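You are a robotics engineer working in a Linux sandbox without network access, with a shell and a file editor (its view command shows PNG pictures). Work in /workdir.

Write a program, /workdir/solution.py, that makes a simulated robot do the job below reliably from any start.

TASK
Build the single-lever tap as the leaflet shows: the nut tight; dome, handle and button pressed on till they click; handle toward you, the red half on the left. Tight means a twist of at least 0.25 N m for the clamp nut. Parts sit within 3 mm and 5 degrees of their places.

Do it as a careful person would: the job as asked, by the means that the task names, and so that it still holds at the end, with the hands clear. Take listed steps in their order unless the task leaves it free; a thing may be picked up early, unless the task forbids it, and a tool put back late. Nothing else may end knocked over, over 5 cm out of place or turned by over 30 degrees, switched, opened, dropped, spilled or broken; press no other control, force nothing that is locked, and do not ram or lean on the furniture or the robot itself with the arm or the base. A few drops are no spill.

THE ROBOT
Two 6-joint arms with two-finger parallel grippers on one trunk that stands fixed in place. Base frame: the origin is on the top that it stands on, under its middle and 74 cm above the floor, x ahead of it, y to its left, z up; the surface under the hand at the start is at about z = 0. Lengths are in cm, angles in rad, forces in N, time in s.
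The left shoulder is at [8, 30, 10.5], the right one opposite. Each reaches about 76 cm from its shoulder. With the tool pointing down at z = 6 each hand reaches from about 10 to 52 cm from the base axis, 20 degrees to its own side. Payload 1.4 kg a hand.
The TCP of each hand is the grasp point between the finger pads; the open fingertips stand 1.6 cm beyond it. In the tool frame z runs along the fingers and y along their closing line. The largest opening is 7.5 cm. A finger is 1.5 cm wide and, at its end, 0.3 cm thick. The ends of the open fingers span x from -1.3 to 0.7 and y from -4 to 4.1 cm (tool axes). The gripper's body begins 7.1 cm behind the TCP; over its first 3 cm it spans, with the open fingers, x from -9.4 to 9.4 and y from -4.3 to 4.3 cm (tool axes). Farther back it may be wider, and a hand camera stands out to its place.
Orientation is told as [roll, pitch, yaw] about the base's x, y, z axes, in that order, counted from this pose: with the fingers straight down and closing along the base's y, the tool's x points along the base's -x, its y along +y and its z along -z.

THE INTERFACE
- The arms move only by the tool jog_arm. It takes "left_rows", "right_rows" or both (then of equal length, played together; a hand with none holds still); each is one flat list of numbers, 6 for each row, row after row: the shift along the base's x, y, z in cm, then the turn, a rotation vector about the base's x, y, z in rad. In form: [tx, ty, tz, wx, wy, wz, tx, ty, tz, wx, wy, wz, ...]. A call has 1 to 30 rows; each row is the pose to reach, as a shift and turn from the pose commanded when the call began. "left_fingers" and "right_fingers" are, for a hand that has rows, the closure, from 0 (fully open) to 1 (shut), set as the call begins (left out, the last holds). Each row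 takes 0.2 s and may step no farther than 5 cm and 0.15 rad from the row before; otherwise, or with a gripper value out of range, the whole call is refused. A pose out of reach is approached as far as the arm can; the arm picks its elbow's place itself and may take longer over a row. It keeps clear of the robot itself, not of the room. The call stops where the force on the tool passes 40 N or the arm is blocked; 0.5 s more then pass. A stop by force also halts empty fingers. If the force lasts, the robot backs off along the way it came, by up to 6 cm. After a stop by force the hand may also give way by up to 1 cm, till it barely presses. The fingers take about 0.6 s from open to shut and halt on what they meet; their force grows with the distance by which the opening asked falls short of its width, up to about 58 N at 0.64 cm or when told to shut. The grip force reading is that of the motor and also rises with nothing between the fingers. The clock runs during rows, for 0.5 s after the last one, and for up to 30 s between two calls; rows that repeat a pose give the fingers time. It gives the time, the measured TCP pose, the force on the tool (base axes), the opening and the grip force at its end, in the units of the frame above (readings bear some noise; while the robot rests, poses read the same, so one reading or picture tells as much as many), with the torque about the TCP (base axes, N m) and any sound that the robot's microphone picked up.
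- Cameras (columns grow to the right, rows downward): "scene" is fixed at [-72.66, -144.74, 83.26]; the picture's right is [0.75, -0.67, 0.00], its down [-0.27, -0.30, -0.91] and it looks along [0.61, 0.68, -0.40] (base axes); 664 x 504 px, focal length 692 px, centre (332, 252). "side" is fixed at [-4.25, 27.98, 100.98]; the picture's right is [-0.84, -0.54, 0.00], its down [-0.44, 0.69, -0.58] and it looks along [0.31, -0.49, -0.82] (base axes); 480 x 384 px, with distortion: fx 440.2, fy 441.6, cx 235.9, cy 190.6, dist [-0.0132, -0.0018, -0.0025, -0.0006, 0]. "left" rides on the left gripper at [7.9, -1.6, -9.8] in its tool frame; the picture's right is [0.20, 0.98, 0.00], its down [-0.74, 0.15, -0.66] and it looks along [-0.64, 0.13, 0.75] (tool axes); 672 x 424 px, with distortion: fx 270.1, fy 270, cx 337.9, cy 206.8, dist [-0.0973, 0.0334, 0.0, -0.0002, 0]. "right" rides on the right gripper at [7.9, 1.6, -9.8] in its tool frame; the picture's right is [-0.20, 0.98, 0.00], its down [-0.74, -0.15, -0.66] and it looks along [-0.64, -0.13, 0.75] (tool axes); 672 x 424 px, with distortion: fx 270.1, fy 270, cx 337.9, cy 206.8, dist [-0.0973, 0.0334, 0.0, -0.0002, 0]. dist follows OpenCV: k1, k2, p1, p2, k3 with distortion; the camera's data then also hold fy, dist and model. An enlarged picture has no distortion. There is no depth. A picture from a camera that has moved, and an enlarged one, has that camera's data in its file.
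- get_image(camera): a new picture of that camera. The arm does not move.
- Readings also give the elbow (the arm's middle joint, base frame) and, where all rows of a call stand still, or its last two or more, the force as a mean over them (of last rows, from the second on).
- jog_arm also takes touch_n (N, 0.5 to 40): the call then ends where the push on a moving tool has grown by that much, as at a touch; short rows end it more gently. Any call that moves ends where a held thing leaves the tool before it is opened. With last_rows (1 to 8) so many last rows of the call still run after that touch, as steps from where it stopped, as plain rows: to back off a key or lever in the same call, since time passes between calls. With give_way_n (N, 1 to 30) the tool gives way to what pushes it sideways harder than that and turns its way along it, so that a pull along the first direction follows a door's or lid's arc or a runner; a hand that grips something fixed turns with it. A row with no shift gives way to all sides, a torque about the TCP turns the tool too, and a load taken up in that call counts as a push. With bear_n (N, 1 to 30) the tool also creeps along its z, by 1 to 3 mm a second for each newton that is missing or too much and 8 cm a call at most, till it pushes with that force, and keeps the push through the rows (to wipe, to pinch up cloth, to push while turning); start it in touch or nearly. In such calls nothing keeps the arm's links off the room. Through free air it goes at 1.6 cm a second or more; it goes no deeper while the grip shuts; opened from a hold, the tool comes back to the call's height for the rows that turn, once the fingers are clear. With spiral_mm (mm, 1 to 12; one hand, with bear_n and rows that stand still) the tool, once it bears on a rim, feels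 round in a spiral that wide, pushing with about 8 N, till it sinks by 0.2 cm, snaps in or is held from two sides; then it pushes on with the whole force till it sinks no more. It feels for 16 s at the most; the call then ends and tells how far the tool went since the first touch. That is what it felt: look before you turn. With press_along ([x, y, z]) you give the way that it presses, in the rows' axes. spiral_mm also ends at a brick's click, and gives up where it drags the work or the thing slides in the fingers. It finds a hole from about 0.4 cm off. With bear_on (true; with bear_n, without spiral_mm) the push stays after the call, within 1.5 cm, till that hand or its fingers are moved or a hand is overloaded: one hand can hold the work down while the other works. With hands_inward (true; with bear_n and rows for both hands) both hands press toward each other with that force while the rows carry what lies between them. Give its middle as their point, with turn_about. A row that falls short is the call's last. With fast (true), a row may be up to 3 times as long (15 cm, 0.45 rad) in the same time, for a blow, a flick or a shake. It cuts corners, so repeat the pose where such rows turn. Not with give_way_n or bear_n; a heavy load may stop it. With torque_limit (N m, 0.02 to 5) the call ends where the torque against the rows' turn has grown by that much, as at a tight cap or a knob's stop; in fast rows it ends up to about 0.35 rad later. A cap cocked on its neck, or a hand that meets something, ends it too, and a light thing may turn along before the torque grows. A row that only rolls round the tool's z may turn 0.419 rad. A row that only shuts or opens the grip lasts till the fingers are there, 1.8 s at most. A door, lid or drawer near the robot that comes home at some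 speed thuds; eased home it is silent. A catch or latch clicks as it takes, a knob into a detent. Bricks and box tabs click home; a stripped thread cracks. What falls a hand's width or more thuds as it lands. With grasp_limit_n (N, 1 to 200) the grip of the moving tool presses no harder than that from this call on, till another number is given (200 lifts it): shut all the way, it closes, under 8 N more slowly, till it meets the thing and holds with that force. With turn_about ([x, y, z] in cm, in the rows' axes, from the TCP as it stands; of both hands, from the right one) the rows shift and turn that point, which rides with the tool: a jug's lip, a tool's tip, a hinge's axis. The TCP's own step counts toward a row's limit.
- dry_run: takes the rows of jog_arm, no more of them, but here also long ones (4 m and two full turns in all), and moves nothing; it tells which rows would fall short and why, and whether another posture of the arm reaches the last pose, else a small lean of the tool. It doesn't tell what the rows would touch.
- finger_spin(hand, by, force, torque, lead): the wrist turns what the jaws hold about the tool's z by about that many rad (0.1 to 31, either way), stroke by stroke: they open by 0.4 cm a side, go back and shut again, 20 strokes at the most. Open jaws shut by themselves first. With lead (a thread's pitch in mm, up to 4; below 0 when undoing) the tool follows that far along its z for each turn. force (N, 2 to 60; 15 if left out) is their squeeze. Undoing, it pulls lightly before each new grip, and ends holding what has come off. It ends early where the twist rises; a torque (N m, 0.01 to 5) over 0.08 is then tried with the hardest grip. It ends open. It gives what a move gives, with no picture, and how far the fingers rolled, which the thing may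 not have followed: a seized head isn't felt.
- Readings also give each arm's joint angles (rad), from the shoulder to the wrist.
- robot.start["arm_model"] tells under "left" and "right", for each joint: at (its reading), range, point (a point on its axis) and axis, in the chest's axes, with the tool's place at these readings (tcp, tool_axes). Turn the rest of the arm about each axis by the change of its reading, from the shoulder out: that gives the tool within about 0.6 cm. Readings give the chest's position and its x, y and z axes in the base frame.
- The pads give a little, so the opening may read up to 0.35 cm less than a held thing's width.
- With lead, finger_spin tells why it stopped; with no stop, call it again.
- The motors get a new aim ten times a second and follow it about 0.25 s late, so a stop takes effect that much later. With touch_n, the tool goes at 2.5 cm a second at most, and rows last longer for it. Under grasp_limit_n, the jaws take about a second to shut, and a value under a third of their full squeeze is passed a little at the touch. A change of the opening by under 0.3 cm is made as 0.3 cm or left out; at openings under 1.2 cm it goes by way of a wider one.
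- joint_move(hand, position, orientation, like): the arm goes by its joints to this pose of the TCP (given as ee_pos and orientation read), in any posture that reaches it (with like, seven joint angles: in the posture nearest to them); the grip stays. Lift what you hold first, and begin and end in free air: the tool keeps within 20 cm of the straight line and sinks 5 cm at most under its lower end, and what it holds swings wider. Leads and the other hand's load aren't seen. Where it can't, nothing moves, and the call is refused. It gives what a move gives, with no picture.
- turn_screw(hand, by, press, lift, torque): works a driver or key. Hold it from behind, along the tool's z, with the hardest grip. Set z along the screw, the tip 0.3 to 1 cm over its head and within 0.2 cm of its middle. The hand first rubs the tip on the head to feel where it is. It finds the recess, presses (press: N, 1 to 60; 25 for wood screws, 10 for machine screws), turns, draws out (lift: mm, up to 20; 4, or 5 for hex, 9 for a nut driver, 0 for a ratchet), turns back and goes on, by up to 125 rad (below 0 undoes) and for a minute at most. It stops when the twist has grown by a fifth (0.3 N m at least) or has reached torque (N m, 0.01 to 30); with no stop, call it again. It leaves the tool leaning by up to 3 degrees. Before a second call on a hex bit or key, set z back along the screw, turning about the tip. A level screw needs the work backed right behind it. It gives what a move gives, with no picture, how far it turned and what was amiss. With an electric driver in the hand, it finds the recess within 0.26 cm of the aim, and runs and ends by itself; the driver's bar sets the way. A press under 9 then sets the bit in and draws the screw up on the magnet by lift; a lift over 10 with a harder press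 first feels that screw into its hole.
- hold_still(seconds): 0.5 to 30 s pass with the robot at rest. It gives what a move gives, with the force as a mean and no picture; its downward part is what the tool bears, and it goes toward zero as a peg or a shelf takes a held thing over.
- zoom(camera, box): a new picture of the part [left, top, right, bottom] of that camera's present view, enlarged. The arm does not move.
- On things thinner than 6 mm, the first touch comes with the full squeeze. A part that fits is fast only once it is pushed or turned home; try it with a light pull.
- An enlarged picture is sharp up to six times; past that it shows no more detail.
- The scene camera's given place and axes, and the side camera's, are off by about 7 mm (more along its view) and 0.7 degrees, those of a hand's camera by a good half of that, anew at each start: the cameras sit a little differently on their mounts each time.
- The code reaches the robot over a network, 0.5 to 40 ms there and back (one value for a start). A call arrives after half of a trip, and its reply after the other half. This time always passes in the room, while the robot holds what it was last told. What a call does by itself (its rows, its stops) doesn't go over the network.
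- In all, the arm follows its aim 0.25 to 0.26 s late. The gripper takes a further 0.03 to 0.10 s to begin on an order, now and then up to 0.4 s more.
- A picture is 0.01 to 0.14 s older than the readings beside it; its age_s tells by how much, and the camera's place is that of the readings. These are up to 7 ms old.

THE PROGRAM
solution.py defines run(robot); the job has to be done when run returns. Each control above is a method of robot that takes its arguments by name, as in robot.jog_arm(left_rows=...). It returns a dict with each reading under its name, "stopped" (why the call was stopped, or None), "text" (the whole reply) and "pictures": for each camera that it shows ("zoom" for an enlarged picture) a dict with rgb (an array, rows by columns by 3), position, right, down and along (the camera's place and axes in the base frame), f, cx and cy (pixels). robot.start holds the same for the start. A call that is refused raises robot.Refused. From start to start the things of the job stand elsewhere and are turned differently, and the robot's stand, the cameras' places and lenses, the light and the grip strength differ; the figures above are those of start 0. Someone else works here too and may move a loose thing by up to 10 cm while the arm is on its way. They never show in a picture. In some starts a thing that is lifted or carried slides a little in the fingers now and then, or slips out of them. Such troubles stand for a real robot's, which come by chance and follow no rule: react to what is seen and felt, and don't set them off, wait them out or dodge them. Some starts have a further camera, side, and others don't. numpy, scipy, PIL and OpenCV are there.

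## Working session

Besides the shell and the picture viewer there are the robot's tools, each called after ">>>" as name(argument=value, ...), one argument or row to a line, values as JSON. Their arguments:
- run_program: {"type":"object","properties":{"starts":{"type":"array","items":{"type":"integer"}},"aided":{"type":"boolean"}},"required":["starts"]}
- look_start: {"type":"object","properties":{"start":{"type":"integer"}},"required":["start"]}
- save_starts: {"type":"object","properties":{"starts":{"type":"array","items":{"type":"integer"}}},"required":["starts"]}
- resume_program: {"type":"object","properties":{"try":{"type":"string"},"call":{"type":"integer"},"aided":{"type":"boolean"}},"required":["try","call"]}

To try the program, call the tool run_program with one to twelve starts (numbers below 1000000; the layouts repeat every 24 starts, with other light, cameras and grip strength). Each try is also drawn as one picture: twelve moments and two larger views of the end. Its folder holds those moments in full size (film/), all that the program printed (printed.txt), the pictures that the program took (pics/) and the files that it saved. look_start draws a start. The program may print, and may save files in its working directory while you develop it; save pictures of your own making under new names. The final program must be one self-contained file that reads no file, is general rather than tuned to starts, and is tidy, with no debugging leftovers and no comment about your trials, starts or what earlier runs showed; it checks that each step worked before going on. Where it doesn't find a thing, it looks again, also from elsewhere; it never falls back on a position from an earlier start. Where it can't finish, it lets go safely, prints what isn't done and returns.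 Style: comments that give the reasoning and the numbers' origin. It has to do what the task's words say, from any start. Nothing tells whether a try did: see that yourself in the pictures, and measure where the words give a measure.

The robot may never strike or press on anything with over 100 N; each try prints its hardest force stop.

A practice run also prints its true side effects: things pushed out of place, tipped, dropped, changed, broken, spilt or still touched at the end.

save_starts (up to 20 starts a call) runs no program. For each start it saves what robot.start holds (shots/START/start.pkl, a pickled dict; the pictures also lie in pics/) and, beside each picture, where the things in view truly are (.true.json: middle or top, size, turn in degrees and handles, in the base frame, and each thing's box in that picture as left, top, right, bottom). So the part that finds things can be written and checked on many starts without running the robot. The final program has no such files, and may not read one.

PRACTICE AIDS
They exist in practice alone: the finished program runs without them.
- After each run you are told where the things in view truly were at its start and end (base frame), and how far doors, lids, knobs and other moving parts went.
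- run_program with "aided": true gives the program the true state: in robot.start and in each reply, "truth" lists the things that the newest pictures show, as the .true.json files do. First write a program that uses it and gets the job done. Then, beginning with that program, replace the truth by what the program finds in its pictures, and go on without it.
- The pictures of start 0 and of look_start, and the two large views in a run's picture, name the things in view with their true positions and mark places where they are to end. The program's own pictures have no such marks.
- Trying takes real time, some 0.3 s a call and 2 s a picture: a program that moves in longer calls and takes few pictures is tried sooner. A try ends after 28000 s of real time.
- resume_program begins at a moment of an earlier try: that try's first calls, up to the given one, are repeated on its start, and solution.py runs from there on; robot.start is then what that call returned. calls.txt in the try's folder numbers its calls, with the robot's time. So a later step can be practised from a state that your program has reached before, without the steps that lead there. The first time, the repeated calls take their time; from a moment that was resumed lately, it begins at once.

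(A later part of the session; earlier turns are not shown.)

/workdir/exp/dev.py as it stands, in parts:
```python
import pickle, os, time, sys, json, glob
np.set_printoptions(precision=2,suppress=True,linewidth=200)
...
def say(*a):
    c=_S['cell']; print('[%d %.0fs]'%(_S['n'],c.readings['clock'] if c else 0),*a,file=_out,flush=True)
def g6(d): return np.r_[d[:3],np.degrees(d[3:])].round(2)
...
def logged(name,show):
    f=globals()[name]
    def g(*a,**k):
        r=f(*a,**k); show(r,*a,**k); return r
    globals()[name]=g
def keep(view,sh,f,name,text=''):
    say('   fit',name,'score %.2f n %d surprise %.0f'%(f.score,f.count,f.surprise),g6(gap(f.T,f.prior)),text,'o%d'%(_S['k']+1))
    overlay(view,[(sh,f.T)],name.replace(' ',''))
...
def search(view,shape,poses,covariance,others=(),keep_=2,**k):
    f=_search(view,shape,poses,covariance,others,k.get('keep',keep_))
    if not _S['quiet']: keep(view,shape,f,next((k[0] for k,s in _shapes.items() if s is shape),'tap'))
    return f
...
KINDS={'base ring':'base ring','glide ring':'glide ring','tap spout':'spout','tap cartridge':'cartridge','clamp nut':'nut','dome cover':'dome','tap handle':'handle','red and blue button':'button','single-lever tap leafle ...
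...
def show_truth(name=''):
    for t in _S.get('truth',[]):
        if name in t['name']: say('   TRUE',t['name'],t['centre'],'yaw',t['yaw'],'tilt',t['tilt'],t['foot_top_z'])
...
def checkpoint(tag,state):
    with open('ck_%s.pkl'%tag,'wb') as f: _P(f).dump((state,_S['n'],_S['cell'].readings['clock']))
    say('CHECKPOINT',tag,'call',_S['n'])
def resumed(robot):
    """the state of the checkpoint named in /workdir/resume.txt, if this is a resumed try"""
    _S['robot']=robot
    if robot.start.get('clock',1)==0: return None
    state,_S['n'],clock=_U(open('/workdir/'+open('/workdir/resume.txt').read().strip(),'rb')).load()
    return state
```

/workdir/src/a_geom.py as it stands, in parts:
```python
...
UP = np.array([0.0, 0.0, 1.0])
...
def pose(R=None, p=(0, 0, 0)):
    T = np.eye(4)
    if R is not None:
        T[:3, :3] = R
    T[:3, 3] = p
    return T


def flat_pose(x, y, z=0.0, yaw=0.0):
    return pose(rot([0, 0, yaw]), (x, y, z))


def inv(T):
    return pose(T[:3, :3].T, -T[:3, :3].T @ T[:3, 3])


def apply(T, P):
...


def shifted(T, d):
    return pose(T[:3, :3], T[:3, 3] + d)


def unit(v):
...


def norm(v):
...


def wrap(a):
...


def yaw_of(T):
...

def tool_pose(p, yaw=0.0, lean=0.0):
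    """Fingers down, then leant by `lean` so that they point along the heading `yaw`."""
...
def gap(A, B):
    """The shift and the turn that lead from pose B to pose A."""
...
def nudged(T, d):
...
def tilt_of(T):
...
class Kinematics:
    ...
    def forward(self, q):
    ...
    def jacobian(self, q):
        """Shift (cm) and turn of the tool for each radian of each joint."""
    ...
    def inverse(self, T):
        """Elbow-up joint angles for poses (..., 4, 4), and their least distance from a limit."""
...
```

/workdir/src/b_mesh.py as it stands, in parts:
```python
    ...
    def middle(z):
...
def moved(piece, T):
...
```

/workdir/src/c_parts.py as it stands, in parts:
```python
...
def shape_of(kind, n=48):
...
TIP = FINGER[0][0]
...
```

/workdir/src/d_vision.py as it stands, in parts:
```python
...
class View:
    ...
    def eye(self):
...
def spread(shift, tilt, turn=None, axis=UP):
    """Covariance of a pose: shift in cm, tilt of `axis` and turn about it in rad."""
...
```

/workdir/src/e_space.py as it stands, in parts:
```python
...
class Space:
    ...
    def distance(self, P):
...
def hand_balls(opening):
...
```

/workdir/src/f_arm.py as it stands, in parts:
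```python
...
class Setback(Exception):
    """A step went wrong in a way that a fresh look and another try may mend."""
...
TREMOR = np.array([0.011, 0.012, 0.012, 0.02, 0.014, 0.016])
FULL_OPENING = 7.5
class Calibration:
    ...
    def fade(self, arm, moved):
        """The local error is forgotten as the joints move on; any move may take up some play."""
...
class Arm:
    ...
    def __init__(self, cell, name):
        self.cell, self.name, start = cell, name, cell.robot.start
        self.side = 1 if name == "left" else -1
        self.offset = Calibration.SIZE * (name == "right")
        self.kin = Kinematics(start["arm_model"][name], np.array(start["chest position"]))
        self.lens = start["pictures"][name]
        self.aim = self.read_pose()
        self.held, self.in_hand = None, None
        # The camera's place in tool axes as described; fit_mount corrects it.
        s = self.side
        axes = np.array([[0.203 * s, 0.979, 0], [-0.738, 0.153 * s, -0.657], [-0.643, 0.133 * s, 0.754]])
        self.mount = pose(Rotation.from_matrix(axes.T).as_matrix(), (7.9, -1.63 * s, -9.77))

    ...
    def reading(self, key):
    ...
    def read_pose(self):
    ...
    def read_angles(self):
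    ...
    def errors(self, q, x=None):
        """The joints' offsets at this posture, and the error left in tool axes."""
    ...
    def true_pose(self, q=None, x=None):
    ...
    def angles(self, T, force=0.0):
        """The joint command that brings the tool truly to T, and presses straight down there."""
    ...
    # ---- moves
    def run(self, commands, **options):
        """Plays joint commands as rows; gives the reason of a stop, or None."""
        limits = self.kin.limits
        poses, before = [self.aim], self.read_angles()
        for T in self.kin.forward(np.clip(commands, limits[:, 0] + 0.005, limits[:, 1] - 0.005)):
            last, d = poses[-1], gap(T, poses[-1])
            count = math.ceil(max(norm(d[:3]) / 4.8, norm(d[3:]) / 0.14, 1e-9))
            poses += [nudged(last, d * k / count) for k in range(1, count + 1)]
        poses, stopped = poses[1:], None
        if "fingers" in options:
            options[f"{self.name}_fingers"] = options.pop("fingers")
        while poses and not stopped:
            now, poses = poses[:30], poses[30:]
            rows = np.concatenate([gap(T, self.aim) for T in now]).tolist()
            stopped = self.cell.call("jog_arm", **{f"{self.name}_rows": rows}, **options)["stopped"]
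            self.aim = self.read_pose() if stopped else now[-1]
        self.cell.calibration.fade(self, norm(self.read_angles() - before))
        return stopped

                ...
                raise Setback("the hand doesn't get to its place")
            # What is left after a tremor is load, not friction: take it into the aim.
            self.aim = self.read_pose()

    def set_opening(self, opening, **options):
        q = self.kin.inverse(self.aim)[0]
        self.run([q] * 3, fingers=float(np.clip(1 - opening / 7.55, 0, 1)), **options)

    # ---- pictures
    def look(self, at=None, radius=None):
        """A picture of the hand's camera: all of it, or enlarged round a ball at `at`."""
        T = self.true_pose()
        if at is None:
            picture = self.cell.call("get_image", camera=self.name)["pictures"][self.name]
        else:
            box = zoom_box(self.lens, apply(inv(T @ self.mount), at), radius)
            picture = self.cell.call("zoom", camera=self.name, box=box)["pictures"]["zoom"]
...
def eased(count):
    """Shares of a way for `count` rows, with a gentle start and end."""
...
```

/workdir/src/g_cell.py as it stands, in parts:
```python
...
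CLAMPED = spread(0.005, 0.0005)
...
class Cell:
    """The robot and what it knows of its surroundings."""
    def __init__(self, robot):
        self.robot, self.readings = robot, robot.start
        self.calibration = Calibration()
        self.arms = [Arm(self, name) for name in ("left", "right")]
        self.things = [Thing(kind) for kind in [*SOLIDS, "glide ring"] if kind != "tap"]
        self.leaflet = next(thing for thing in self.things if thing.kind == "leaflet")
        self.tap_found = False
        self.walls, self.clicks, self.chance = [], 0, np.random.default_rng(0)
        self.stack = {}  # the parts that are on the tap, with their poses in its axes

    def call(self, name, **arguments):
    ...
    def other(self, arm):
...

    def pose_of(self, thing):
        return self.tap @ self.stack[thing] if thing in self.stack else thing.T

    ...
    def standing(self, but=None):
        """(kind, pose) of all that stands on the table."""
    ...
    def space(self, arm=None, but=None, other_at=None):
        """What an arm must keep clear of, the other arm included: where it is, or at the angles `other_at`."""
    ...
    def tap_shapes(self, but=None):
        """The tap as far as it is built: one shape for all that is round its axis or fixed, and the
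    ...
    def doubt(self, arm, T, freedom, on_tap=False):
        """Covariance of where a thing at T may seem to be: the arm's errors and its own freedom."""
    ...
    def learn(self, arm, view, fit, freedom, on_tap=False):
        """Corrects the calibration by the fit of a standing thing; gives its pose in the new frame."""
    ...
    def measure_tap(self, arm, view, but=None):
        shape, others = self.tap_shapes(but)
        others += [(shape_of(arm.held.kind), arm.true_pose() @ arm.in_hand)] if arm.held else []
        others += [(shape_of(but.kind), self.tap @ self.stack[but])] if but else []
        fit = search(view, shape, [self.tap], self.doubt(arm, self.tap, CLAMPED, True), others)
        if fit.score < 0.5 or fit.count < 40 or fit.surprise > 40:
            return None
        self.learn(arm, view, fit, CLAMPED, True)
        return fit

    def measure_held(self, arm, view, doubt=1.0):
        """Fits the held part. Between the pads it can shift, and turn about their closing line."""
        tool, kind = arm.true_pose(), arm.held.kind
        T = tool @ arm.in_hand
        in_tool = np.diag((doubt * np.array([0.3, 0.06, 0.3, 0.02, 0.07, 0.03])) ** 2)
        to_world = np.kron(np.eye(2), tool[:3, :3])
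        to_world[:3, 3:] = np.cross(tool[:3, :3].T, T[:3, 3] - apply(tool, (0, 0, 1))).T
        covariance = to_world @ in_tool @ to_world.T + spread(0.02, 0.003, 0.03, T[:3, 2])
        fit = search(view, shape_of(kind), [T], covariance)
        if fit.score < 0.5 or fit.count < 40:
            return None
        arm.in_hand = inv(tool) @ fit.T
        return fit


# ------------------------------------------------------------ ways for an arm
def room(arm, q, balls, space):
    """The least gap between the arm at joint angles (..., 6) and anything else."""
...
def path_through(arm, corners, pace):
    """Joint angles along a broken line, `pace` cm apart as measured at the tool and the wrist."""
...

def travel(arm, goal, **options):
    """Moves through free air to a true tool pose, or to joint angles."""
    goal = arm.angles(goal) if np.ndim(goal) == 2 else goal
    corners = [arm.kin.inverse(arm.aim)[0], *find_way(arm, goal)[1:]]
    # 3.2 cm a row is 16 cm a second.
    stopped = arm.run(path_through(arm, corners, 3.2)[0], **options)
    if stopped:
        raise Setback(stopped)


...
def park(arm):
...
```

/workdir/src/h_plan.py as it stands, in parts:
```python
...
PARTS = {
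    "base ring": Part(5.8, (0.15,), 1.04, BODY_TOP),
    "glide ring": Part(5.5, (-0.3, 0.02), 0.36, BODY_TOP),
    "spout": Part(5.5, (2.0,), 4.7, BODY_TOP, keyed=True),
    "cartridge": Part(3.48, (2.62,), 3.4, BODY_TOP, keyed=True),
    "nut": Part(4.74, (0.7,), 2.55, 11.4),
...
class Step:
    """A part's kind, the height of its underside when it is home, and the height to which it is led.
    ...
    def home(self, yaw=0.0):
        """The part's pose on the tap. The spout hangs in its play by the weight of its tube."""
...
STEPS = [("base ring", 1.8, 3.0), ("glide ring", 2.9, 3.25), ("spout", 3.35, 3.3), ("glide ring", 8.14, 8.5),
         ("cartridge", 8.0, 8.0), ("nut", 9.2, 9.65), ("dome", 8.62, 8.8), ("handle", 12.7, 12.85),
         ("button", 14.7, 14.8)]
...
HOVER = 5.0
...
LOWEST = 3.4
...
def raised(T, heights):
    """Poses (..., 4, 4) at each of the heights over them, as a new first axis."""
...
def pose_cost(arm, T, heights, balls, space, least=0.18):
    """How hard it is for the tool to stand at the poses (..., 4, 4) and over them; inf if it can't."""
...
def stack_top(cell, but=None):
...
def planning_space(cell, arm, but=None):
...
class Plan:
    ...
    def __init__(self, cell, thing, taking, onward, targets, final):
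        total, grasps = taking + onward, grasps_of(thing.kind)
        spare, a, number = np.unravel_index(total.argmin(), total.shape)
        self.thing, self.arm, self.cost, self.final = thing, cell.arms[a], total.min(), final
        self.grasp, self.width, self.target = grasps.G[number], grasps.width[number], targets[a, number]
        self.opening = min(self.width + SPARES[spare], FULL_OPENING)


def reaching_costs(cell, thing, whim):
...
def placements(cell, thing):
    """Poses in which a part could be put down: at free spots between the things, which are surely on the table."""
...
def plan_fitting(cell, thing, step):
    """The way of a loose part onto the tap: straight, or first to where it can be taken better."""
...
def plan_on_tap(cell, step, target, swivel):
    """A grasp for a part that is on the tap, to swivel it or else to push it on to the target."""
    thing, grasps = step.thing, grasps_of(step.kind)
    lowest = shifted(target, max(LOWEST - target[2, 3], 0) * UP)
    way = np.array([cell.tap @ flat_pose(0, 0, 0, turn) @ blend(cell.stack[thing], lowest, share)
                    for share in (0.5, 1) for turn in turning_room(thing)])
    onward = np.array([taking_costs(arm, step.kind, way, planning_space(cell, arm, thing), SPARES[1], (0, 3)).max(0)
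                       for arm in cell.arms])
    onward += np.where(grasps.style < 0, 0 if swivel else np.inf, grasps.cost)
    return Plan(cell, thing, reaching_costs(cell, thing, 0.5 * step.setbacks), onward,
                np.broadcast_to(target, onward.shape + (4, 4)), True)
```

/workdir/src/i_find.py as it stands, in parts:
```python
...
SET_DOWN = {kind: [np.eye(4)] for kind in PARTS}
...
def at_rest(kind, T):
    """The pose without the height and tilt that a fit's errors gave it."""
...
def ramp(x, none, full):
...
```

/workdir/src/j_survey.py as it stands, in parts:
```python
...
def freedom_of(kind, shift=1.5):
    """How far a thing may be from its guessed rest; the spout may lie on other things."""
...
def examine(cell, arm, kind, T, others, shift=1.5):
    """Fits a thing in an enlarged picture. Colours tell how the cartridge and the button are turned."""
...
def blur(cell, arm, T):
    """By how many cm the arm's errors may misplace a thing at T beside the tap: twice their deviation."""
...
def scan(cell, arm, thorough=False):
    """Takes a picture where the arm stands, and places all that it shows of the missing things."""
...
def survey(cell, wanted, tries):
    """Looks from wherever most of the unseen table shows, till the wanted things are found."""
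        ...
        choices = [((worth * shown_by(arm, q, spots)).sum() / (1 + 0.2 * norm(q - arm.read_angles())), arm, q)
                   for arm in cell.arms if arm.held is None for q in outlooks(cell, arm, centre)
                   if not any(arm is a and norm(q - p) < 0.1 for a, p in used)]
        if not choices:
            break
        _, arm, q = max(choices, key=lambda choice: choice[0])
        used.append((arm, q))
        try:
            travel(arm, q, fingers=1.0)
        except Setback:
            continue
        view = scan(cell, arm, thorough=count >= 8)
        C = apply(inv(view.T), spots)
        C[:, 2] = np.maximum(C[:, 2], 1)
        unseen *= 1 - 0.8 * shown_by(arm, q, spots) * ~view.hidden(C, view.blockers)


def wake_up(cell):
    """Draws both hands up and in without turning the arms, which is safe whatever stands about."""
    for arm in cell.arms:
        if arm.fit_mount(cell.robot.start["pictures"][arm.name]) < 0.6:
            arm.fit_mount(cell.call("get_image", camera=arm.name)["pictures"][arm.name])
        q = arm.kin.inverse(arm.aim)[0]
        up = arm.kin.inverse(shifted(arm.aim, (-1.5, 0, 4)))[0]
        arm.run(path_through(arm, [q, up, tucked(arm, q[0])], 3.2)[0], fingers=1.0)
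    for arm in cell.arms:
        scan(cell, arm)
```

```bash
cd /workdir && cp -r src src_ctx6 && python - <<'E'
import re
p='src/f_arm.py'; s=open(p).read()
a=s.index('    def run(self, commands, **options):'); b=s.index('    # ---- pictures')
s=s[:a]+'''    def run(self, commands, opening=None):
        """Plays joint commands as rows. Any stop, by force or for a lost part, is a setback."""
        limits = self.kin.limits
        poses, before = [self.aim], self.read_angles()
        for T in self.kin.forward(np.clip(commands, limits[:, 0] + 0.005, limits[:, 1] - 0.005)):
            last, d = poses[-1], gap(T, poses[-1])
            count = math.ceil(max(norm(d[:3]) / 4.8, norm(d[3:]) / 0.14, 1e-9))
            poses += [nudged(last, d * k / count) for k in range(1, count + 1)]
        poses, stopped = poses[1:], None
        fingers = {} if opening is None else {f"{self.name}_fingers": float(np.clip(1 - opening / FULL_OPENING, 0, 1))}
        while poses and not stopped:
            now, poses = poses[:30], poses[30:]
            rows = np.concatenate([gap(T, self.aim) for T in now]).tolist()
            stopped = self.cell.call("jog_arm", **{f"{self.name}_rows": rows}, **fingers)["stopped"]
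            self.aim = self.read_pose() if stopped else now[-1]
        self.cell.calibration.fade(self, norm(self.read_angles() - before))
        if stopped:
            raise Setback(stopped)

    def tremble(self, commands, strength, fading):
        """Plays joint commands with a tremor that fades over the last rows. Its offsets swap their
        sign each row, and are so combined that the tool point hardly moves."""
        signs = np.array(list(itertools.product((1, -1), repeat=6))) * TREMOR
        quiet = signs[np.linalg.norm(signs @ self.kin.jacobian(commands[-1])[:3].T, axis=1).argmin()]
        left = np.arange(len(commands))[::-1]
        self.run(commands + np.outer(strength * np.minimum(left / fading, 1) * (-1) ** left, quiet))

    def line_commands(self, T, speed):
        start = self.true_pose(self.kin.inverse(self.aim)[0])
        d = gap(T, start)
        # 0.2 s a row; a turn counts as the way of a point 15 cm off.
        count = math.ceil(max(norm(d[:3]), 15 * norm(d[3:])) / (0.2 * speed) + 0.5)
        return [self.angles(nudged(start, d * t)) for t in eased(count)]

    def line(self, T, speed=5.0):
        self.tremble(self.line_commands(T, speed), 0.7, 2)

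    def steady(self, T, speed=4.0):
        """Goes straight to T and comes to rest there in spite of friction; gives how far it is off."""
        commands = self.line_commands(T, speed)
        self.tremble(commands + commands[-1:] * 9, 1.0, 9)
        return gap(self.true_pose(), T)

    def take_up_load(self):
        """In free air, what a tremor leaves of the way is sag: from now on the commands make up for it."""
        self.aim = self.read_pose()

    def settle(self, T, tolerance):
        for attempt in range(3):
            off = self.steady(T)
            if norm(off[:3]) < tolerance and norm(off[3:]) < tolerance / 10:
                return
            if attempt and norm(off[:3]) > 1.0:
                raise Setback("the hand doesn't get to its place")
            self.take_up_load()

    def set_opening(self, opening):
        self.run([self.kin.inverse(self.aim)[0]] * 4, opening)

'''+s[b:]
s=s.replace('''        self.held, self.in_hand = None, None
''','''        self.held, self.in_hand, self.held_width = None, None, 0.0
''')
open(p,'w').write(s)

p='src/g_cell.py'; s=open(p).read()
s=s.replace('''def travel(arm, goal, **options):''','''def travel(arm, goal, opening=None):''')
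s=s.replace('''    stopped = arm.run(path_through(arm, corners, 3.2)[0], **options)
    if stopped:
        raise Setback(stopped)
''','''    arm.run(path_through(arm, corners, 3.2)[0], opening)
''')
a=s.index('    def measure_held('); b=s.index('# ------------------------------------------------------------ ways for an arm')
s=s[:a]+'''    def measure_held(self, arm, view):
        """Fits the held part. Between the pads it can shift, and turn about their closing line;
        if it doesn't fit well where it was, it may have slid and is looked for five times as far."""
        tool = arm.true_pose()
        T = tool @ arm.in_hand
        to_world = np.kron(np.eye(2), tool[:3, :3])
        to_world[:3, 3:] = np.cross(tool[:3, :3].T, T[:3, 3] - apply(tool, (0, 0, 1))).T

        def fit_within(scale, pivots):
            in_tool = np.diag(np.array([0.15 * scale, 0.03, 0.15 * scale, 0.01, 0.035 * scale, 0.015]) ** 2)
            covariance = to_world @ in_tool @ to_world.T + spread(0.02, 0.003, 0.03, T[:3, 2])
            poses = [nudged(T, to_world[:, 4] * pivot) for pivot in pivots]
            return search(view, shape_of(arm.held.kind), poses, covariance)
        fit = fit_within(1, [0])
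        if fit.score < 0.75:
            fit = max(fit, fit_within(5, np.arange(-3, 4) * 0.12), key=lambda f: f.score + 0.05 * (f is fit))
        if fit.score > 0.5 and fit.count >= 40:
            arm.in_hand = inv(tool) @ fit.T


'''+s[b:]
s=s.replace('''        if fit.score < 0.5 or fit.count < 40 or fit.surprise > 40:
            return None
        self.learn(arm, view, fit, CLAMPED, True)
        return fit
''','''        if fit.score > 0.5 and fit.count >= 40 and fit.surprise < 40:
            self.learn(arm, view, fit, CLAMPED, True)
''')
s=s.replace('''        self.stack = {}  # the parts''','''        self.steps = [Step(*row) for row in STEPS]
        self.stack = {}  # the parts''')
s=s.replace('''    def pose_of(self, thing):''','''    def step_for(self, kind):
        return next(step for step in self.steps if step.kind == kind)

    def pose_of(self, thing):''')
open(p,'w').write(s)

p='src/j_survey.py'; s=open(p).read()
s=s.replace("travel(arm, q, fingers=1.0)","travel(arm, q, opening=0)").replace("3.2)[0], fingers=1.0)","3.2)[0], opening=0)")
open(p,'w').write(s)

p='src/h_plan.py'; s=open(p).read()
s=s.replace("SPARES[1], (0, 3)).max(0)","SPARES[1]).max(0)")
open(p,'w').write(s)
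E
cat > src/k_handle.py <<'E'
# ---------------------------------------------------------- taking and leaving
# A part on the tap has about 1 mm of play round the axis; its height and its turn are in question.
ON_TAP = spread((0.06, 0.06, 0.4), 0.025, 0.15)
# The fingers let go this much wider than the part.
LETTING_GO = 1.4


def middle_of(cell, thing):
    return apply(cell.pose_of(thing), shape_of(thing.kind).middle)


def go_to_view(cell, arm, thing, near, whim):
    """Moves to a posture close to the angles `near` from which the camera sees a thing well.

    A loose thing is seen steeply and with all that lies round it, with the fingers 10 cm over the
    table. A part on the tap is seen closer and more from the side, which shows its height.
    """
    closest, slant = (20, 0.9) if thing in cell.stack else (26, 0.55)
    point = middle_of(cell, thing)
    bearing = math.atan2(*(point[:2] - arm.kin.base)[::-1])
    poses = []
    for turn, lean in itertools.product(np.arange(-6, 7) * 0.3, (-0.15, 0.1, 0.35, 0.6)):
        T = tool_pose(point, bearing + turn, lean)
        # The picture's upper half is free of the fingers.
        poses += [shifted(T, point - apply(T @ arm.mount, (closest + farther) * unit((0, row, 1))))
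                  for row in (-0.45, -0.2) for farther in (0, 4, 9, 15)]
    q, margin = arm.kin.inverse(np.array(poses))
    rays = (np.array(poses) @ arm.mount)[:, :3, 3] - point
    sight_lines = point + unit(rays)[:, None] * np.array([4, 6, 8, 11, 14, 18])[:, None]
    cost = (0.6 * np.linalg.norm(q - near, axis=1) + 0.1 * np.linalg.norm(rays, axis=1)
            + 1.5 * np.abs(np.arccos(unit(rays)[:, 2]) - slant) + whim * cell.chance.random(len(q))
            + 2 * ramp(cell.space(but=thing).distance(sight_lines).min(1), 1.5, -0.5))
    gaps = room(arm, q, hand_balls(FULL_OPENING), cell.space(arm))
    cost = np.where((margin > 0.05) & (gaps > 2), cost + 0.5 * np.maximum(4 - gaps, 0), np.inf)
    if cost.min() == np.inf:
        raise Setback(f"no place from which to see the {thing.kind}")
    travel(arm, q[cost.argmin()], FULL_OPENING)


def inspect(cell, arm, thing, guesses=()):
    """Measures how a part sits on the tap, also trying `guesses` in the tap's axes; tells whether it shows."""
    shape = shape_of(thing.kind)
    view = arm.look(middle_of(cell, thing), max(shape.radius + 1.5, 6 if guesses else 4.5))
    cell.measure_tap(arm, view, but=thing)
    tap, others = cell.tap_shapes(but=thing)
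    poses = [cell.tap @ T for T in (cell.stack[thing], *guesses)]
    fit = search(view, shape, poses, cell.doubt(arm, poses[0], ON_TAP, True), [(tap, cell.tap), *others], keep=4)
    if fit.score < 0.5 or fit.count < 40:
        return False
    T = cell.learn(arm, view, fit, ON_TAP, True)
    cell.stack[thing] = inv(cell.tap) @ T
    return True


def locate(cell, arm, thing):
    """Finds a part's exact pose from where the hand is; gives by how many cm it was off."""
    before = middle_of(cell, thing)
    if thing in cell.stack:
        if not inspect(cell, arm, thing):
            raise Setback(f"the {thing.kind} doesn't show on the tap")
    else:
        shift, others = max(thing.blur / 2, 0.8), [(shape_of(kind, 24), T) for kind, T in cell.standing(thing)]
        fit = examine(cell, arm, thing.kind, at_rest(thing.kind, thing.T), others, shift)
        if fit.score < 0.55 or fit.count < 60:
            thing.quality = 0.0
            thing.refuted.append(thing.T[:3, 3])
            raise Setback(f"the {thing.kind} isn't where it was")
        # A fit that is far from its guess tells of a moved part, not of the arm's errors.
        thing.T = cell.learn(arm, fit.view, fit, freedom_of(thing.kind, shift)) if fit.surprise < 30 else fit.T
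        thing.quality, thing.blur = max(thing.quality, fit.score), blur(cell, arm, thing.T)
    return norm(middle_of(cell, thing) - before)


def look_over(cell, arm, thing, near, whim):
    """Looks at a part and its neighbours from a safe height; tells whether it lay where it was thought to."""
    park(cell.other(arm))
    go_to_view(cell, arm, thing, near, whim)
    before = middle_of(cell, thing)
    scan(cell, arm)
    if norm(middle_of(cell, thing) - before) > 4:
        return False
    locate(cell, arm, thing)
    return True


def grip(cell, plan):
    """Takes a last look from over the part and shuts the fingers on it; False if it has moved."""
    arm, thing = plan.arm, plan.thing
    park(cell.other(arm))
    travel(arm, shifted(cell.pose_of(thing) @ plan.grasp, HOVER * UP), plan.opening)
    for _ in range(3):
        arm.steady(shifted(cell.pose_of(thing) @ plan.grasp, HOVER * UP))
        arm.take_up_load()
        off = locate(cell, arm, thing)
        if off > 1.5:
            return False
        if off < 0.4:
            break
    T = cell.pose_of(thing) @ plan.grasp
    arm.settle(shifted(T, 3 * UP), 0.15)
    for _ in range(3):
        off = arm.steady(T)
        # The arm gives 7 N for each cm that it is held up, so this is a touch of 2.5 N.
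        if off[2] > 0.35:
            arm.line(shifted(T, HOVER * UP))
            raise Setback(f"the fingers met something on their way to the {thing.kind}")
        if norm(off[:3]) < 0.12:
            break
        arm.take_up_load()
    arm.set_opening(0)
    # The pads give by up to 0.35 cm.
    if not plan.width - 0.5 < arm.opening < plan.width + 0.15:
        arm.set_opening(plan.opening)
        arm.line(shifted(T, HOVER * UP))
        raise Setback(f"the fingers didn't shut on the {thing.kind}")
    arm.held, arm.held_width, thing.quality = thing, arm.opening, 1.0
    arm.in_hand = inv(arm.true_pose()) @ cell.pose_of(thing)
    # The fingers draw the part to their middle.
    arm.in_hand[1, 3] -= apply(arm.in_hand, plan.grasp[:3, 3])[1]
    cell.stack.pop(thing, None)
    return True


def take(cell, planner, whim):
    """Grips a part as `planner` tells, planning anew after each look; gives the plan that it followed."""
    looked = set()
    for _ in range(7):
        plan = planner()
        arm, thing = plan.arm, plan.thing
        if (arm, thing) not in looked:
            near = arm.angles(cell.pose_of(thing) @ plan.grasp) if plan.cost < math.inf else arm.read_angles()
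            if look_over(cell, arm, thing, near, whim):
                looked.add((arm, thing))
        elif plan.cost == math.inf:
            raise Setback(f"no hand can get at the {thing.kind}")
        elif grip(cell, plan):
            return plan
    raise Setback(f"the {thing.kind} doesn't stay in its place")


def look_in_hand(cell, arm):
    shape = shape_of(arm.held.kind)
    cell.measure_held(arm, arm.look(apply(arm.true_pose() @ arm.in_hand, shape.middle), shape.radius + 1.5))


def lift(cell, arm):
    # The spout has to come off its peg, and its weight makes the arm sag by 1 cm.
    arm.steady(shifted(arm.true_pose(), (HOVER + 2 * (arm.held.kind == "spout")) * UP))
    arm.take_up_load()
    look_in_hand(cell, arm)


def let_go(cell, arm, on_tap=None):
    """Opens the hand and draws it up. The part is left on the table, or at the pose `on_tap`."""
    thing, tool = arm.held, arm.true_pose()
    arm.set_opening(arm.held_width + LETTING_GO + 0.15)
    arm.held, rise = None, HOVER
    if on_tap is None:
        thing.T, thing.blur = at_rest(thing.kind, tool @ arm.in_hand), 2.0
    else:
        cell.stack[thing] = on_tap
        if norm(tool[:2, 3] - cell.tap[:2, 3]) < 2:
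            rise = max(stack_top(cell) + 1.5 + TIP - tool[2, 3], 3)
    if abs(tool[2, 1]) > 0.2:
        # One finger is partly under the part, so the hand first draws back along the fingers.
        tool = tool @ pose(p=(0, 0, -2))
        arm.line(tool)
    arm.line(shifted(tool, rise * UP))


def put_down(cell, arm, wish=None):
    """Sets the held part on a free spot of the table: on the one wished for, if the hand can get there."""
    thing = arm.held
    poses = placements(cell, thing)
    poses = poses if wish is None else np.concatenate([[wish], poses])
    # Fingertips that reach below the part keep it a little over the table.
    drops = np.array([0, 0.4, 0.8])
    poses = raised(poses, drops)
    cost = pose_cost(arm, poses @ inv(arm.in_hand), (0, HOVER), hand_balls(arm.held_width + 1),
                     planning_space(cell, arm, thing), least=0.05)
    cost += 5 * drops[:, None] + 0.5 * cell.chance.random(cost.shape)
    cost[:, :1] -= 10 * (wish is not None)
    if not np.isfinite(cost).any():
        raise Setback(f"no place to put the {thing.kind} down")
    T = poses[np.unravel_index(cost.argmin(), cost.shape)]
    travel(arm, shifted(T @ inv(arm.in_hand), HOVER * UP))
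    look_in_hand(cell, arm)
    arm.settle(shifted(T @ inv(arm.in_hand), 2.5 * UP), 0.2)
    # The table is where the hand stays behind its command.
    for height in np.arange(0.8, -1.8, -0.5):
        if arm.steady(shifted(T @ inv(arm.in_hand), height * UP))[2] > 0.3:
            break
    let_go(cell, arm)
E
cat > src/l_fit.py <<'E'
# ------------------------------------------------------------ work on the tap
class Fitting:
    """Leads a held part along the tap's axis. Heights are those of its underside over the table."""

    def __init__(self, cell, step, plan):
        self.cell, self.step, self.arm, self.target = cell, step, plan.arm, plan.target
        self.clicks = cell.clicks

    def goal(self, z, turn=0.0):
        return self.cell.tap @ flat_pose(0, 0, z - self.target[2, 3], turn) @ self.target

    def tool_at(self, z, turn=0.0):
        return self.goal(z, turn) @ inv(self.arm.in_hand)

    @property
    def place(self):
        return self.arm.true_pose() @ self.arm.in_hand

    @property
    def height(self):
        return self.place[2, 3]

    def cost_at(self, tool, opening, least):
        return pose_cost(self.arm, tool, (0,), hand_balls(opening), self.cell.space(self.arm), least)

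    def see(self, below=0.5, radius=4.5):
        """One picture shows both the part and the tap, so the arm's errors drop out between them."""
        view = self.arm.look(self.cell.tap[:3, 3] + (self.height - below) * UP, radius)
        self.cell.measure_held(self.arm, view)
        self.cell.measure_tap(self.arm, view)

    def play(self, heights, forces=0.0, turns=0.0, tremor=0.8):
        """Plays rows of heights, downward forces and turns; gives the height at which the part ends."""
        commands = [self.arm.angles(self.tool_at(z, turn), force)
                    for z, force, turn in np.broadcast(heights, forces, turns)]
        self.arm.tremble(commands + commands[-1:] * 2, tremor, 4)
        return self.height

    def align(self, z, tolerance):
        """Brings the part onto the axis at a height. The fits have 0.8 to 1 mm of play."""
        for _ in range(5):
            off = gap(self.place, self.goal(z))
            if norm(off[:2]) < tolerance and abs(off[2]) < 0.2 and norm(off[3:5]) < 0.012 and abs(off[5]) < 0.02:
                return
            self.arm.steady(self.tool_at(z))
            self.arm.take_up_load()
            self.see()

    def approach(self):
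        """Carries the part over the tap, as high as the arm can, till the camera has shown where it is."""
        top, entry = stack_top(self.cell), self.step.part.entry
        for above in (4, 3, 2.2, 1.5):
            if self.arm.kin.inverse(self.tool_at(top + above))[1] > 0.06:
                break
        travel(self.arm, self.tool_at(top + above))
        # The board's edges in the wider picture tell how the tap is turned.
        self.see(below=top / 2, radius=10)
        self.arm.steady(self.tool_at(top + 1.5))
        self.arm.take_up_load()
        self.see()
        way = np.array([self.tool_at(z) for z in (max(self.step.seat, LOWEST), entry)])
        if not np.isfinite(self.cost_at(way, self.arm.held_width + 0.8, -0.15)).all():
            raise Setback(f"the {self.step.kind} has slid too far in the fingers")
        if top > entry + 0.1:
            self.align(top + 0.5, 0.15)

    def slide_on(self, edge):
        """Feels the part over an edge with 4 N and leads it down; where it hangs, it is aligned anew."""
        halt = self.step.halt
        for _ in range(5):
            self.align(edge + 0.4, 0.07)
            z = self.play(np.r_[np.linspace(self.height, edge - 0.1, 5), [edge - 0.1] * 6],
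                          np.r_[[0] * 5, 1, 2, 3, 4, 4, 4])
            while halt + 0.1 < z < edge - 0.35:
                # A stretch of 1.5 cm can't press harder than about 10 N.
                edge, z = z, self.play(np.linspace(z, max(z - 1.5, halt), 5))
            if z < halt + 0.25:
                return
            self.see()
            edge = self.height
        raise Setback(f"the {self.step.kind} doesn't slide on")

    def press(self):
        """Pushes harder till the click is heard. Without one, a pull of 5 N tells whether the part holds."""
        step = self.step
        # The arm stops by itself at 40 N.
        for force in np.linspace(0.6 * step.part.click, min(1.3 * step.part.click + 10, 36), 5):
            self.play([step.halt] * 3, force, tremor=0.5)
            if self.cell.clicks > self.clicks:
                break
        pressed = self.play(step.seat, np.linspace(force, 0, 4), tremor=0.5)
        step.secured = self.cell.clicks > self.clicks
        if not step.secured:
            step.secured = self.play(step.seat, [-2, -5, -5, -5], tremor=0.5) < pressed + 0.45
            self.play(step.seat, [0, 3, 3, 0], tremor=0.5)

    def stroke(self, z, turn, end, twists):
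        """Turns the nut clockwise till `end` or till it is tight; gives where it ended, and whether tight.

        The joints' friction shows in the twist, so only what it has beyond its usual value counts.
        Tight is then 0.45 N m, well over the 0.25 asked for, or 0.3 for long where the pads slip.
        """
        beyond = [0.0]
        while turn > end:
            # Near the end the twist grows by 2.3 N m a radian.
            start, turn = turn, max(turn - (0.24 if beyond[-1] < 0.18 else 0.07), end)
            self.play(z, 4.0, [(start + turn) / 2, turn], tremor=0)
            twists.append(self.arm.reading("wrist_torque")[2])
            beyond.append(twists[-1] - np.clip(np.median(twists), 0, 0.3))
            if min(beyond[-2:]) > 0.45 or min(beyond[-8:]) > 0.3:
                return turn, True
        return turn, False

    def tighten(self):
        """Screws the nut down stroke by stroke. It is tight when two grips in a row find it so."""
        step, arm = self.step, self.arm
        z, wide = (step.seat + step.halt) / 2, step.part.width + LETTING_GO
        turns = np.arange(-11, 12) * 0.2
        barred = turns[self.cost_at(np.array([self.tool_at(z, turn) for turn in turns]), wide, 0.25) > 2.5]
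        end, start = barred[barred < -0.5].max(initial=-2.2) + 0.2, barred[barred > 0.5].min(initial=2.2) - 0.2
        turn, twists, was_tight, turned = 0.0, [], False, 0.0
        # The thread takes three turns, and its start may be up to one turn away.
        while turned < 6 * 2 * math.pi:
            before = turn
            turn, tight = self.stroke(z, turn, end, twists)
            self.play(z, 0.0, [turn], tremor=0)
            if tight and was_tight:
                step.secured = True
                return
            was_tight, turned = tight, turned + before - turn
            arm.set_opening(wide)
            back = min(start, max(end + 1.2, 0.4)) if tight else start
            self.play(z, 0.0, np.linspace(turn, back, int(abs(back - turn) / 0.12) + 3), tremor=0.6)
            turn = back
            arm.set_opening(0)
            if abs(arm.opening - arm.held_width) > 0.4:
                raise Setback("the fingers didn't shut on the nut")
        raise Setback("the nut doesn't get tight")

    def finish(self):
        """Brings home a part that has slid on, and lets go of it."""
        step = self.step
        if step.kind == "nut":
            self.tighten()
        elif step.part.click:
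            self.press()
        elif step.halt <= step.seat:
            self.play(step.halt, [2, 4, 6, 6, 6, 3, 0])
        let_go(self.cell, self.arm, step.home(yaw_of(self.target)))

    def swivel(self):
        turn = wrap(yaw_of(inv(self.goal(self.height)) @ self.place))
        self.play(self.height, 0.0, np.r_[np.linspace(turn, 0, int(abs(turn) / 0.05) + 2), [0] * 4])
        let_go(self.cell, self.arm, self.target)
E
cat > src/m_steps.py <<'E'
# ------------------------------------------------------------------ the steps
def recover(cell):
    """Empties the hands after a setback, and notes where the part has got to."""
    for arm in cell.arms:
        if arm.held is None:
            continue
        thing, T = arm.held, arm.true_pose() @ arm.in_hand
        on_tap, lost = inv(cell.tap) @ T, arm.opening < arm.held_width - 0.8
        over_tap = norm(on_tap[:2, 3]) < 2.5
        if over_tap and on_tap[2, 3] < PARTS[thing.kind].entry - 0.3:
            arm.line(arm.true_pose())
            let_go(cell, arm, on_tap)
        elif lost:
            arm.held, thing.quality, thing.blur = None, 0.0, 5.0
            thing.T = flat_pose(T[0, 3], T[1, 3], 0, yaw_of(T)) @ SET_DOWN[thing.kind][0]
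            if over_tap:
                cell.stack[thing] = flat_pose(0, 0, PARTS[thing.kind].entry, yaw_of(on_tap))
            arm.line(shifted(arm.true_pose(), 2 * UP))
        else:
            if over_tap:
                arm.line(shifted(arm.true_pose(), max(stack_top(cell) + 1.5 - T[2, 3], 0) * UP))
            look_in_hand(cell, arm)
            put_down(cell, arm)


def look_at_tap(cell, step, guesses):
    """Measures a part on the tap with the hand that is nearer, from up to three places."""
    arm = min(cell.arms, key=lambda a: norm(a.true_pose()[:2, 3] - cell.tap[:2, 3]) + norm(a.kin.base - cell.tap[:2, 3]))
    for attempt in range(3):
        go_to_view(cell, arm, step.thing, arm.read_angles(), 2.0 * attempt + 0.5 * step.setbacks)
        if inspect(cell, arm, step.thing, guesses):
            return True
    return False


def sits_home(cell, step):
    """Looks whether a part is down and level. The task allows 3 mm and 5 degrees."""
    thing = step.thing
    yaw = yaw_of(cell.stack[thing])
    guesses = [shifted(step.home(yaw), rise * UP) for rise in np.arange(0, step.part.entry - step.seat + 0.5, 0.7)]
    if not look_at_tap(cell, step, guesses) and not thing.sure:
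        # It fell over the tap, but not onto it.
        del cell.stack[thing]
        return False
    T = cell.stack[thing]
    if T[2, 3] > step.seat + 0.27 or tilt_of(inv(step.home(yaw_of(T))) @ T) > 0.08:
        return False
    cell.stack[thing], thing.quality = step.home(yaw_of(T)), 1.0
    return True


def swivel(cell, step, yaw):
    plan = take(cell, lambda: plan_on_tap(cell, step, step.home(yaw), swivel=True), 0.5 * step.setbacks)
    Fitting(cell, step, plan).swivel()


def straighten(cell, step):
    """Looks whether the spout or the handle points to the front, within half of what the task allows,
    and swivels it there if not."""
    yaw = yaw_of(cell.stack[step.thing])
    if not look_at_tap(cell, step, [step.home(yaw + turn) for turn in np.arange(-5, 6) * 0.12]):
        raise Setback(f"the {step.kind} doesn't show on the tap")
    yaw = yaw_of(cell.stack[step.thing])
    cell.stack[step.thing] = step.home(yaw)
    if abs(yaw) > 0.044:
        swivel(cell, step, 0.0)
    return abs(yaw) <= 0.044


def best_plan(cell, step):
    """The cheapest way onto the tap for any part of the step's kind; looks for one if none is known."""
    things = [thing for thing in cell.things if thing.kind == step.kind and thing not in cell.stack]
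    if all(thing.quality < 0.5 for thing in things):
        survey(cell, [min(things, key=lambda thing: thing.T is None)], 12)
    plans = [plan_fitting(cell, thing, step) for thing in things if thing.quality >= 0.5]
    if not plans:
        raise Setback(f"the {step.kind} isn't to be found")
    return min(plans, key=lambda plan: plan.cost)


def make_room(cell, step):
    """Swivels the spout aside where it makes a part hard to get at."""
    spout, plan = cell.step_for("spout"), best_plan(cell, step)
    if spout.thing not in cell.stack or plan.cost < 4.5:
        return
    now, gains = cell.stack[spout.thing], {}
    for yaw in (0.0, -0.45, 0.45, -0.9, 0.9):
        if plan_on_tap(cell, spout, spout.home(yaw), swivel=True).cost < math.inf:
            cell.stack[spout.thing] = spout.home(yaw)
            gains[yaw] = min(plan.cost, 50) - plan_fitting(cell, plan.thing, step).cost - abs(yaw)
            cell.stack[spout.thing] = now
    if max(gains.values(), default=0) > 1.5:
        swivel(cell, spout, max(gains, key=gains.get))


def advance(cell, step):
    """Brings a step one move nearer to its end; tells whether it is done."""
    # The button turns with the handle, so it goes on in line with that.
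    yaw = yaw_of(cell.stack[cell.step_for("handle").thing]) if step.kind == "button" else 0.0
    if step.thing in cell.stack:
        if sits_home(cell, step) and step.secured:
            return True
        if step.thing in cell.stack:
            target = step.home(yaw if step.part.keyed else yaw_of(cell.stack[step.thing]))
            fitting = Fitting(cell, step, take(cell, lambda: plan_on_tap(cell, step, target, swivel=False),
                                               0.5 * step.setbacks))
            if fitting.height > step.halt + 0.25:
                fitting.slide_on(fitting.height)
            fitting.finish()
        return False
    make_room(cell, step)
    plan = take(cell, lambda: best_plan(cell, step), 0.5 * step.setbacks)
    step.thing = plan.thing
    lift(cell, plan.arm)
    if plan.final:
        plan.target = flat_pose(0, 0, 0, yaw) @ plan.target
        fitting = Fitting(cell, step, plan)
        fitting.approach()
        fitting.slide_on(step.part.entry)
        fitting.finish()
    else:
        put_down(cell, plan.arm, plan.target)
    return False


def persist(cell, step, action):
    """Repeats an action till it reports success, and mends what goes wrong on the way."""
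    step.setbacks = 0
    for _ in range(14):
        try:
            recover(cell)
            if action(cell, step):
                return True
        except Setback as setback:
            print(f"{step.kind}: {setback}")
            step.setbacks += 1
            if step.setbacks == 8:
                break
    return False
E
cat > src/z_run.py <<'E'
def build(cell):
    """Does the job; gives what isn't done."""
    wake_up(cell)
    survey(cell, cell.things, 12)
    if not cell.tap_found or not cell.leaflet.sure:
        return ["the tap's body or the leaflet, which tells its front, wasn't found; nothing is built"]
    spout, handle = cell.step_for("spout"), cell.step_for("handle")
    for number, step in enumerate(cell.steps):
        if step is handle:
            # Later the lever is in the way of a hand that swivels the spout.
            persist(cell, spout, straighten)
        if not persist(cell, step, advance):
            return [f"the {later.kind} isn't fitted" for later in cell.steps[number:]]
        if step is handle:
            persist(cell, handle, straighten)
    return [f"the {step.kind} doesn't point to the front" for step in (spout, handle)
            if not persist(cell, step, straighten)]


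def withdraw(cell):
    """Puts down whatever is still held, and takes both hands away from the work."""
    for _ in range(3):
        try:
            recover(cell)
            for arm in cell.arms:
                park(arm)
            return
        except Setback as setback:
            print(f"withdrawing: {setback}")


def run(robot):
    cell = Cell(robot)
    try:
        undone = build(cell)
    except Setback as setback:
        undone = [f"the work couldn't begin: {setback}"]
    withdraw(cell)
    print("Not done: " + "; ".join(undone) + "." if undone else "The tap is built.")
E
python - <<'E'
p='/workdir/src/h_plan.py'; s=open(p).read()
s=s.replace('''        self.thing, self.arm, self.cost, self.final = thing, cell.arms[a], total.min(), final
''','''        self.thing, self.arm, self.cost, self.final = thing, cell.arms[a], total.min(), final
        if self.cost == math.inf:
            # The nearer hand may yet find a way by a closer look.
            self.arm = min(cell.arms, key=lambda arm: norm(arm.kin.base - cell.pose_of(thing)[:2, 3]))
''')
open(p,'w').write(s)
E
cat tools/lib.py tools/sv.py | head -60; grep -n "middle\|radius" src/b_mesh.py
```

```text
import glob,json,pickle,sys,os,time
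for _p in sorted(glob.glob('/workdir/src/*.py')):
    exec(compile(open(_p).read(),_p,'exec'))
sys.path.insert(0,'/workdir/tools')
from mont import mont
from PIL import Image
np.set_printoptions(precision=3,suppress=True,linewidth=170)
def load_start(s): return pickle.load(open(f'/workdir/shots/{s}/start.pkl','rb'))
def load_truth(s):
    T={}
    for f in glob.glob(f'/workdir/shots/{s}/pics/*.true.json'):
        for t in json.load(open(f))['things']: T[(t['name'],tuple(t['centre']))]=t
    return list(T.values())
def load_pic(f):
    d=json.load(open(f[:-4]+'.json')); d['rgb']=np.array(Image.open(f).convert('RGB')); return d
import sys; sys.path.insert(0,'/workdir/tools')
from lib import *
def load_survey(s):
    f=sorted(glob.glob(f'/workdir/runs/*_start{s}/survey.pkl'))[-1]
    return pickle.load(open(f,'rb'))
if __name__=='__main__':
    s=int(sys.argv[1]); st,log=load_survey(s)
    ims=[p['rgb'][::-1,::-1] for c,t,p,r in log if t==sys.argv[2]]
    print([(c,t) for c,t,p,r in log])
    H,W=ims[0].shape[:2]; cols=3
    while len(ims)%cols: ims.append(ims[0]*0)
    M=np.vstack([np.hstack(ims[i:i+cols]) for i in range(0,len(ims),cols)])
    Image.fromarray(M).save('/tmp/m.png')
src=open('/workdir/exp/dev.py').read()
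exec(src[src.index('KINDS='):src.index('def show_truth')])
class FakeRobot:
    def __init__(s,start): s.start=start
def survey_views(s,tags='AB',cal=True):
    """yields (cell, arm, tag, view) with the cell's readings set to those of the picture"""
    st,log=load_survey(s); cell=Cell(FakeRobot(st))
    for a in cell.arms: a.fit_mount(st['pictures'][a.name])
    for c,t,p,r in log:
        if t not in tags: continue
        cell.readings=r; arm=cell.arms[c=='right']; T=arm.true_pose(); cell.calibration.fade(arm,1.)
        cell.robot.get_image=lambda camera,p=p: dict(pictures={camera:p},text='')
        yield cell,arm,t,arm.look()
40:    def middle(z):
46:    return loft([middle(lo[2])] + rings + [middle(hi[2])], material)
53:    def section(x, radius):
54:        return np.array([(x, sy * (half_width - r) + radius * math.cos(a), sz * (half_height - r) + radius * math.sin(a))
61:def pipe(path, radius, material, n=24):
68:    rings = [np.array([x, 0, z]) + radius * (np.outer(np.cos(a), [tz, 0, -tx]) + np.outer(np.sin(a), [0, 1, 0]))
107:        self.middle = (V.min(0) + V.max(0)) / 2
108:        self.radius = float(np.linalg.norm(V - self.middle, axis=1).max())
```

```bash
cd /workdir && df -h . | tail -1 && du -sh runs shots && cat > tools/build.py <<'E'
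import sys,glob
parts=sorted(glob.glob('/workdir/src/*.py'))+sys.argv[1:]
open('/workdir/solution.py','w').write('\n\n'.join(open(p).read().rstrip('\n')+'\n' for p in parts))
E
cat > exp/full.py <<'E'
def wrap_method(cls,name,after):
    f=getattr(cls,name)
    def g(self,*a,**k):
        r=f(self,*a,**k); after(r,self,*a,**k); return r
    setattr(cls,name,g)
def announced(name,text):
    f=globals()[name]
    def g(*a,**k):
        say(name.upper(),text(*a,**k)); return f(*a,**k)
    globals()[name]=g
TRUE_NAME={v:k for k,v in KINDS.items()}
def truth(kind): show_truth(TRUE_NAME[kind])
def plan_text(p):
    return '%s %s cost %.1f %s lean %.2f open %.1f at %s target %s'%(p.thing.kind,p.arm.name,p.cost,'final' if p.final else 'VIA',tilt_of(-p.grasp),p.opening,p.thing.T[:2,3],np.r_[p.target[:3,3],yaw_of(p.target)])
logged('best_plan',lambda r,*a: say('plan',plan_text(r)))
announced('grip',lambda cell,plan: plan_text(plan))
logged('grip',lambda r,cell,plan: say('gripped',r,plan.arm.opening,plan.arm.reading('grasp_force'),plan.arm.read_angles(),g6(gap(inv(plan.arm.in_hand),plan.grasp)) if r else ''))
logged('locate',lambda r,cell,arm,thing: (say('located',thing.kind,'off %.2f'%r,cell.pose_of(thing)[:3,3]),truth(thing.kind)))
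logged('inspect',lambda r,cell,arm,thing,*a: (say('inspected',thing.kind,r,g6(gap(cell.stack[thing],np.eye(4)))),truth(thing.kind)))
logged('examine',lambda f,cell,arm,kind,T,others,shift=None: shift and keep(f.view,shape_of(kind),f,kind,'LOCATE'))
logged('look_in_hand',lambda r,cell,arm: truth(arm.held.kind))
announced('put_down',lambda cell,arm,wish=None: arm.held.kind)
announced('let_go',lambda cell,arm,on_tap=None: '%s %s'%(arm.held.kind,(arm.true_pose()@arm.in_hand)[:3,3]))
announced('swivel',lambda cell,step,yaw: '%s %.2f'%(step.kind,yaw))
announced('survey',lambda cell,wanted,tries: [t.kind for t in wanted][:2])
logged('go_to_view',lambda r,cell,arm,thing,*a: say('view',thing.kind,arm.name,arm.true_pose()[:3,3],'lean %.2f'%tilt_of(-arm.true_pose())))
wrap_method(Arm,'steady',lambda r,self,*a: say('  steady',g6(r)))
def fstate(self):
    return 'z %.2f %s F %s M %s op %.2f'%(self.height,g6(gap(self.place,self.goal(self.height)))[[0,1,3,4,5]],self.arm.reading('ft_force'),self.arm.reading('wrist_torque'),self.arm.opening)
wrap_method(Fitting,'see',lambda r,self,*a,**k: say('  see',fstate(self)))
wrap_method(Fitting,'play',lambda r,self,h,f=0,t=0,**k: say('  play to %.2f F %.0f turn %.2f:'%(np.ravel(h)[-1],np.ravel(f)[-1],np.ravel(t)[-1]),fstate(self)))
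for _n in ('approach','slide_on','press','tighten','swivel'):
    def _w(n):
        f=getattr(Fitting,n)
        def g(self,*a):
            say(n.upper(),self.step.kind,*a); f(self,*a); say('done',n,self.step.secured); truth(self.step.kind)
        setattr(Fitting,n,g)
    _w(_n)
_init=Setback.__init__
def _sb(self,*a): _init(self,*a); say('SETBACK',*a)
Setback.__init__=_sb
_persist=persist; _S['p']=0; _S['skip']=0
def persist(cell,step,action):
    _S['p']+=1
    if _S['p']<_S['skip']: return True
    checkpoint('p%d'%_S['p'],dict(cell=cell,p=_S['p']))
    say('=====',action.__name__,step.kind); r=_persist(cell,step,action); say('RESULT',action.__name__,step.kind,r,'setbacks',step.setbacks,'cpu %.0f'%time.process_time()); return r
_run=run
def run(robot):
    global Cell,wake_up,survey
    st=resumed(robot)
    if st:
        cell=_S['cell']=st['cell']; cell.readings=robot.start; _S['skip']=st['p']; real=survey
        def first(*a):
            global survey
            survey=real
        wake_up=lambda cell: None; survey=first
        undone=build(cell); withdraw(cell); print(undone)
    else: _run(robot)
    say('END')
E
sed -i "s/^import pickle, os/import pickle, os/" exp/dev.py
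python tools/build.py exp/dev.py exp/full.py && python -c "
import ast;ast.parse(open('/workdir/solution.py').read())" && python -m pyflakes solution.py 2>/dev/null | head; rm -rf runs/00[1-9]_* runs/016_* runs/017_*; du -sh runs; ls runs | cut -c1-3 | uniq -c
```

```text
/dev/vda        252G  3.4G   78G   5% /
1.8G	runs
111M	shots
933M	runs
      1 010
      1 011
      1 012
      1 013
      1 014
     12 015
     12 018
```

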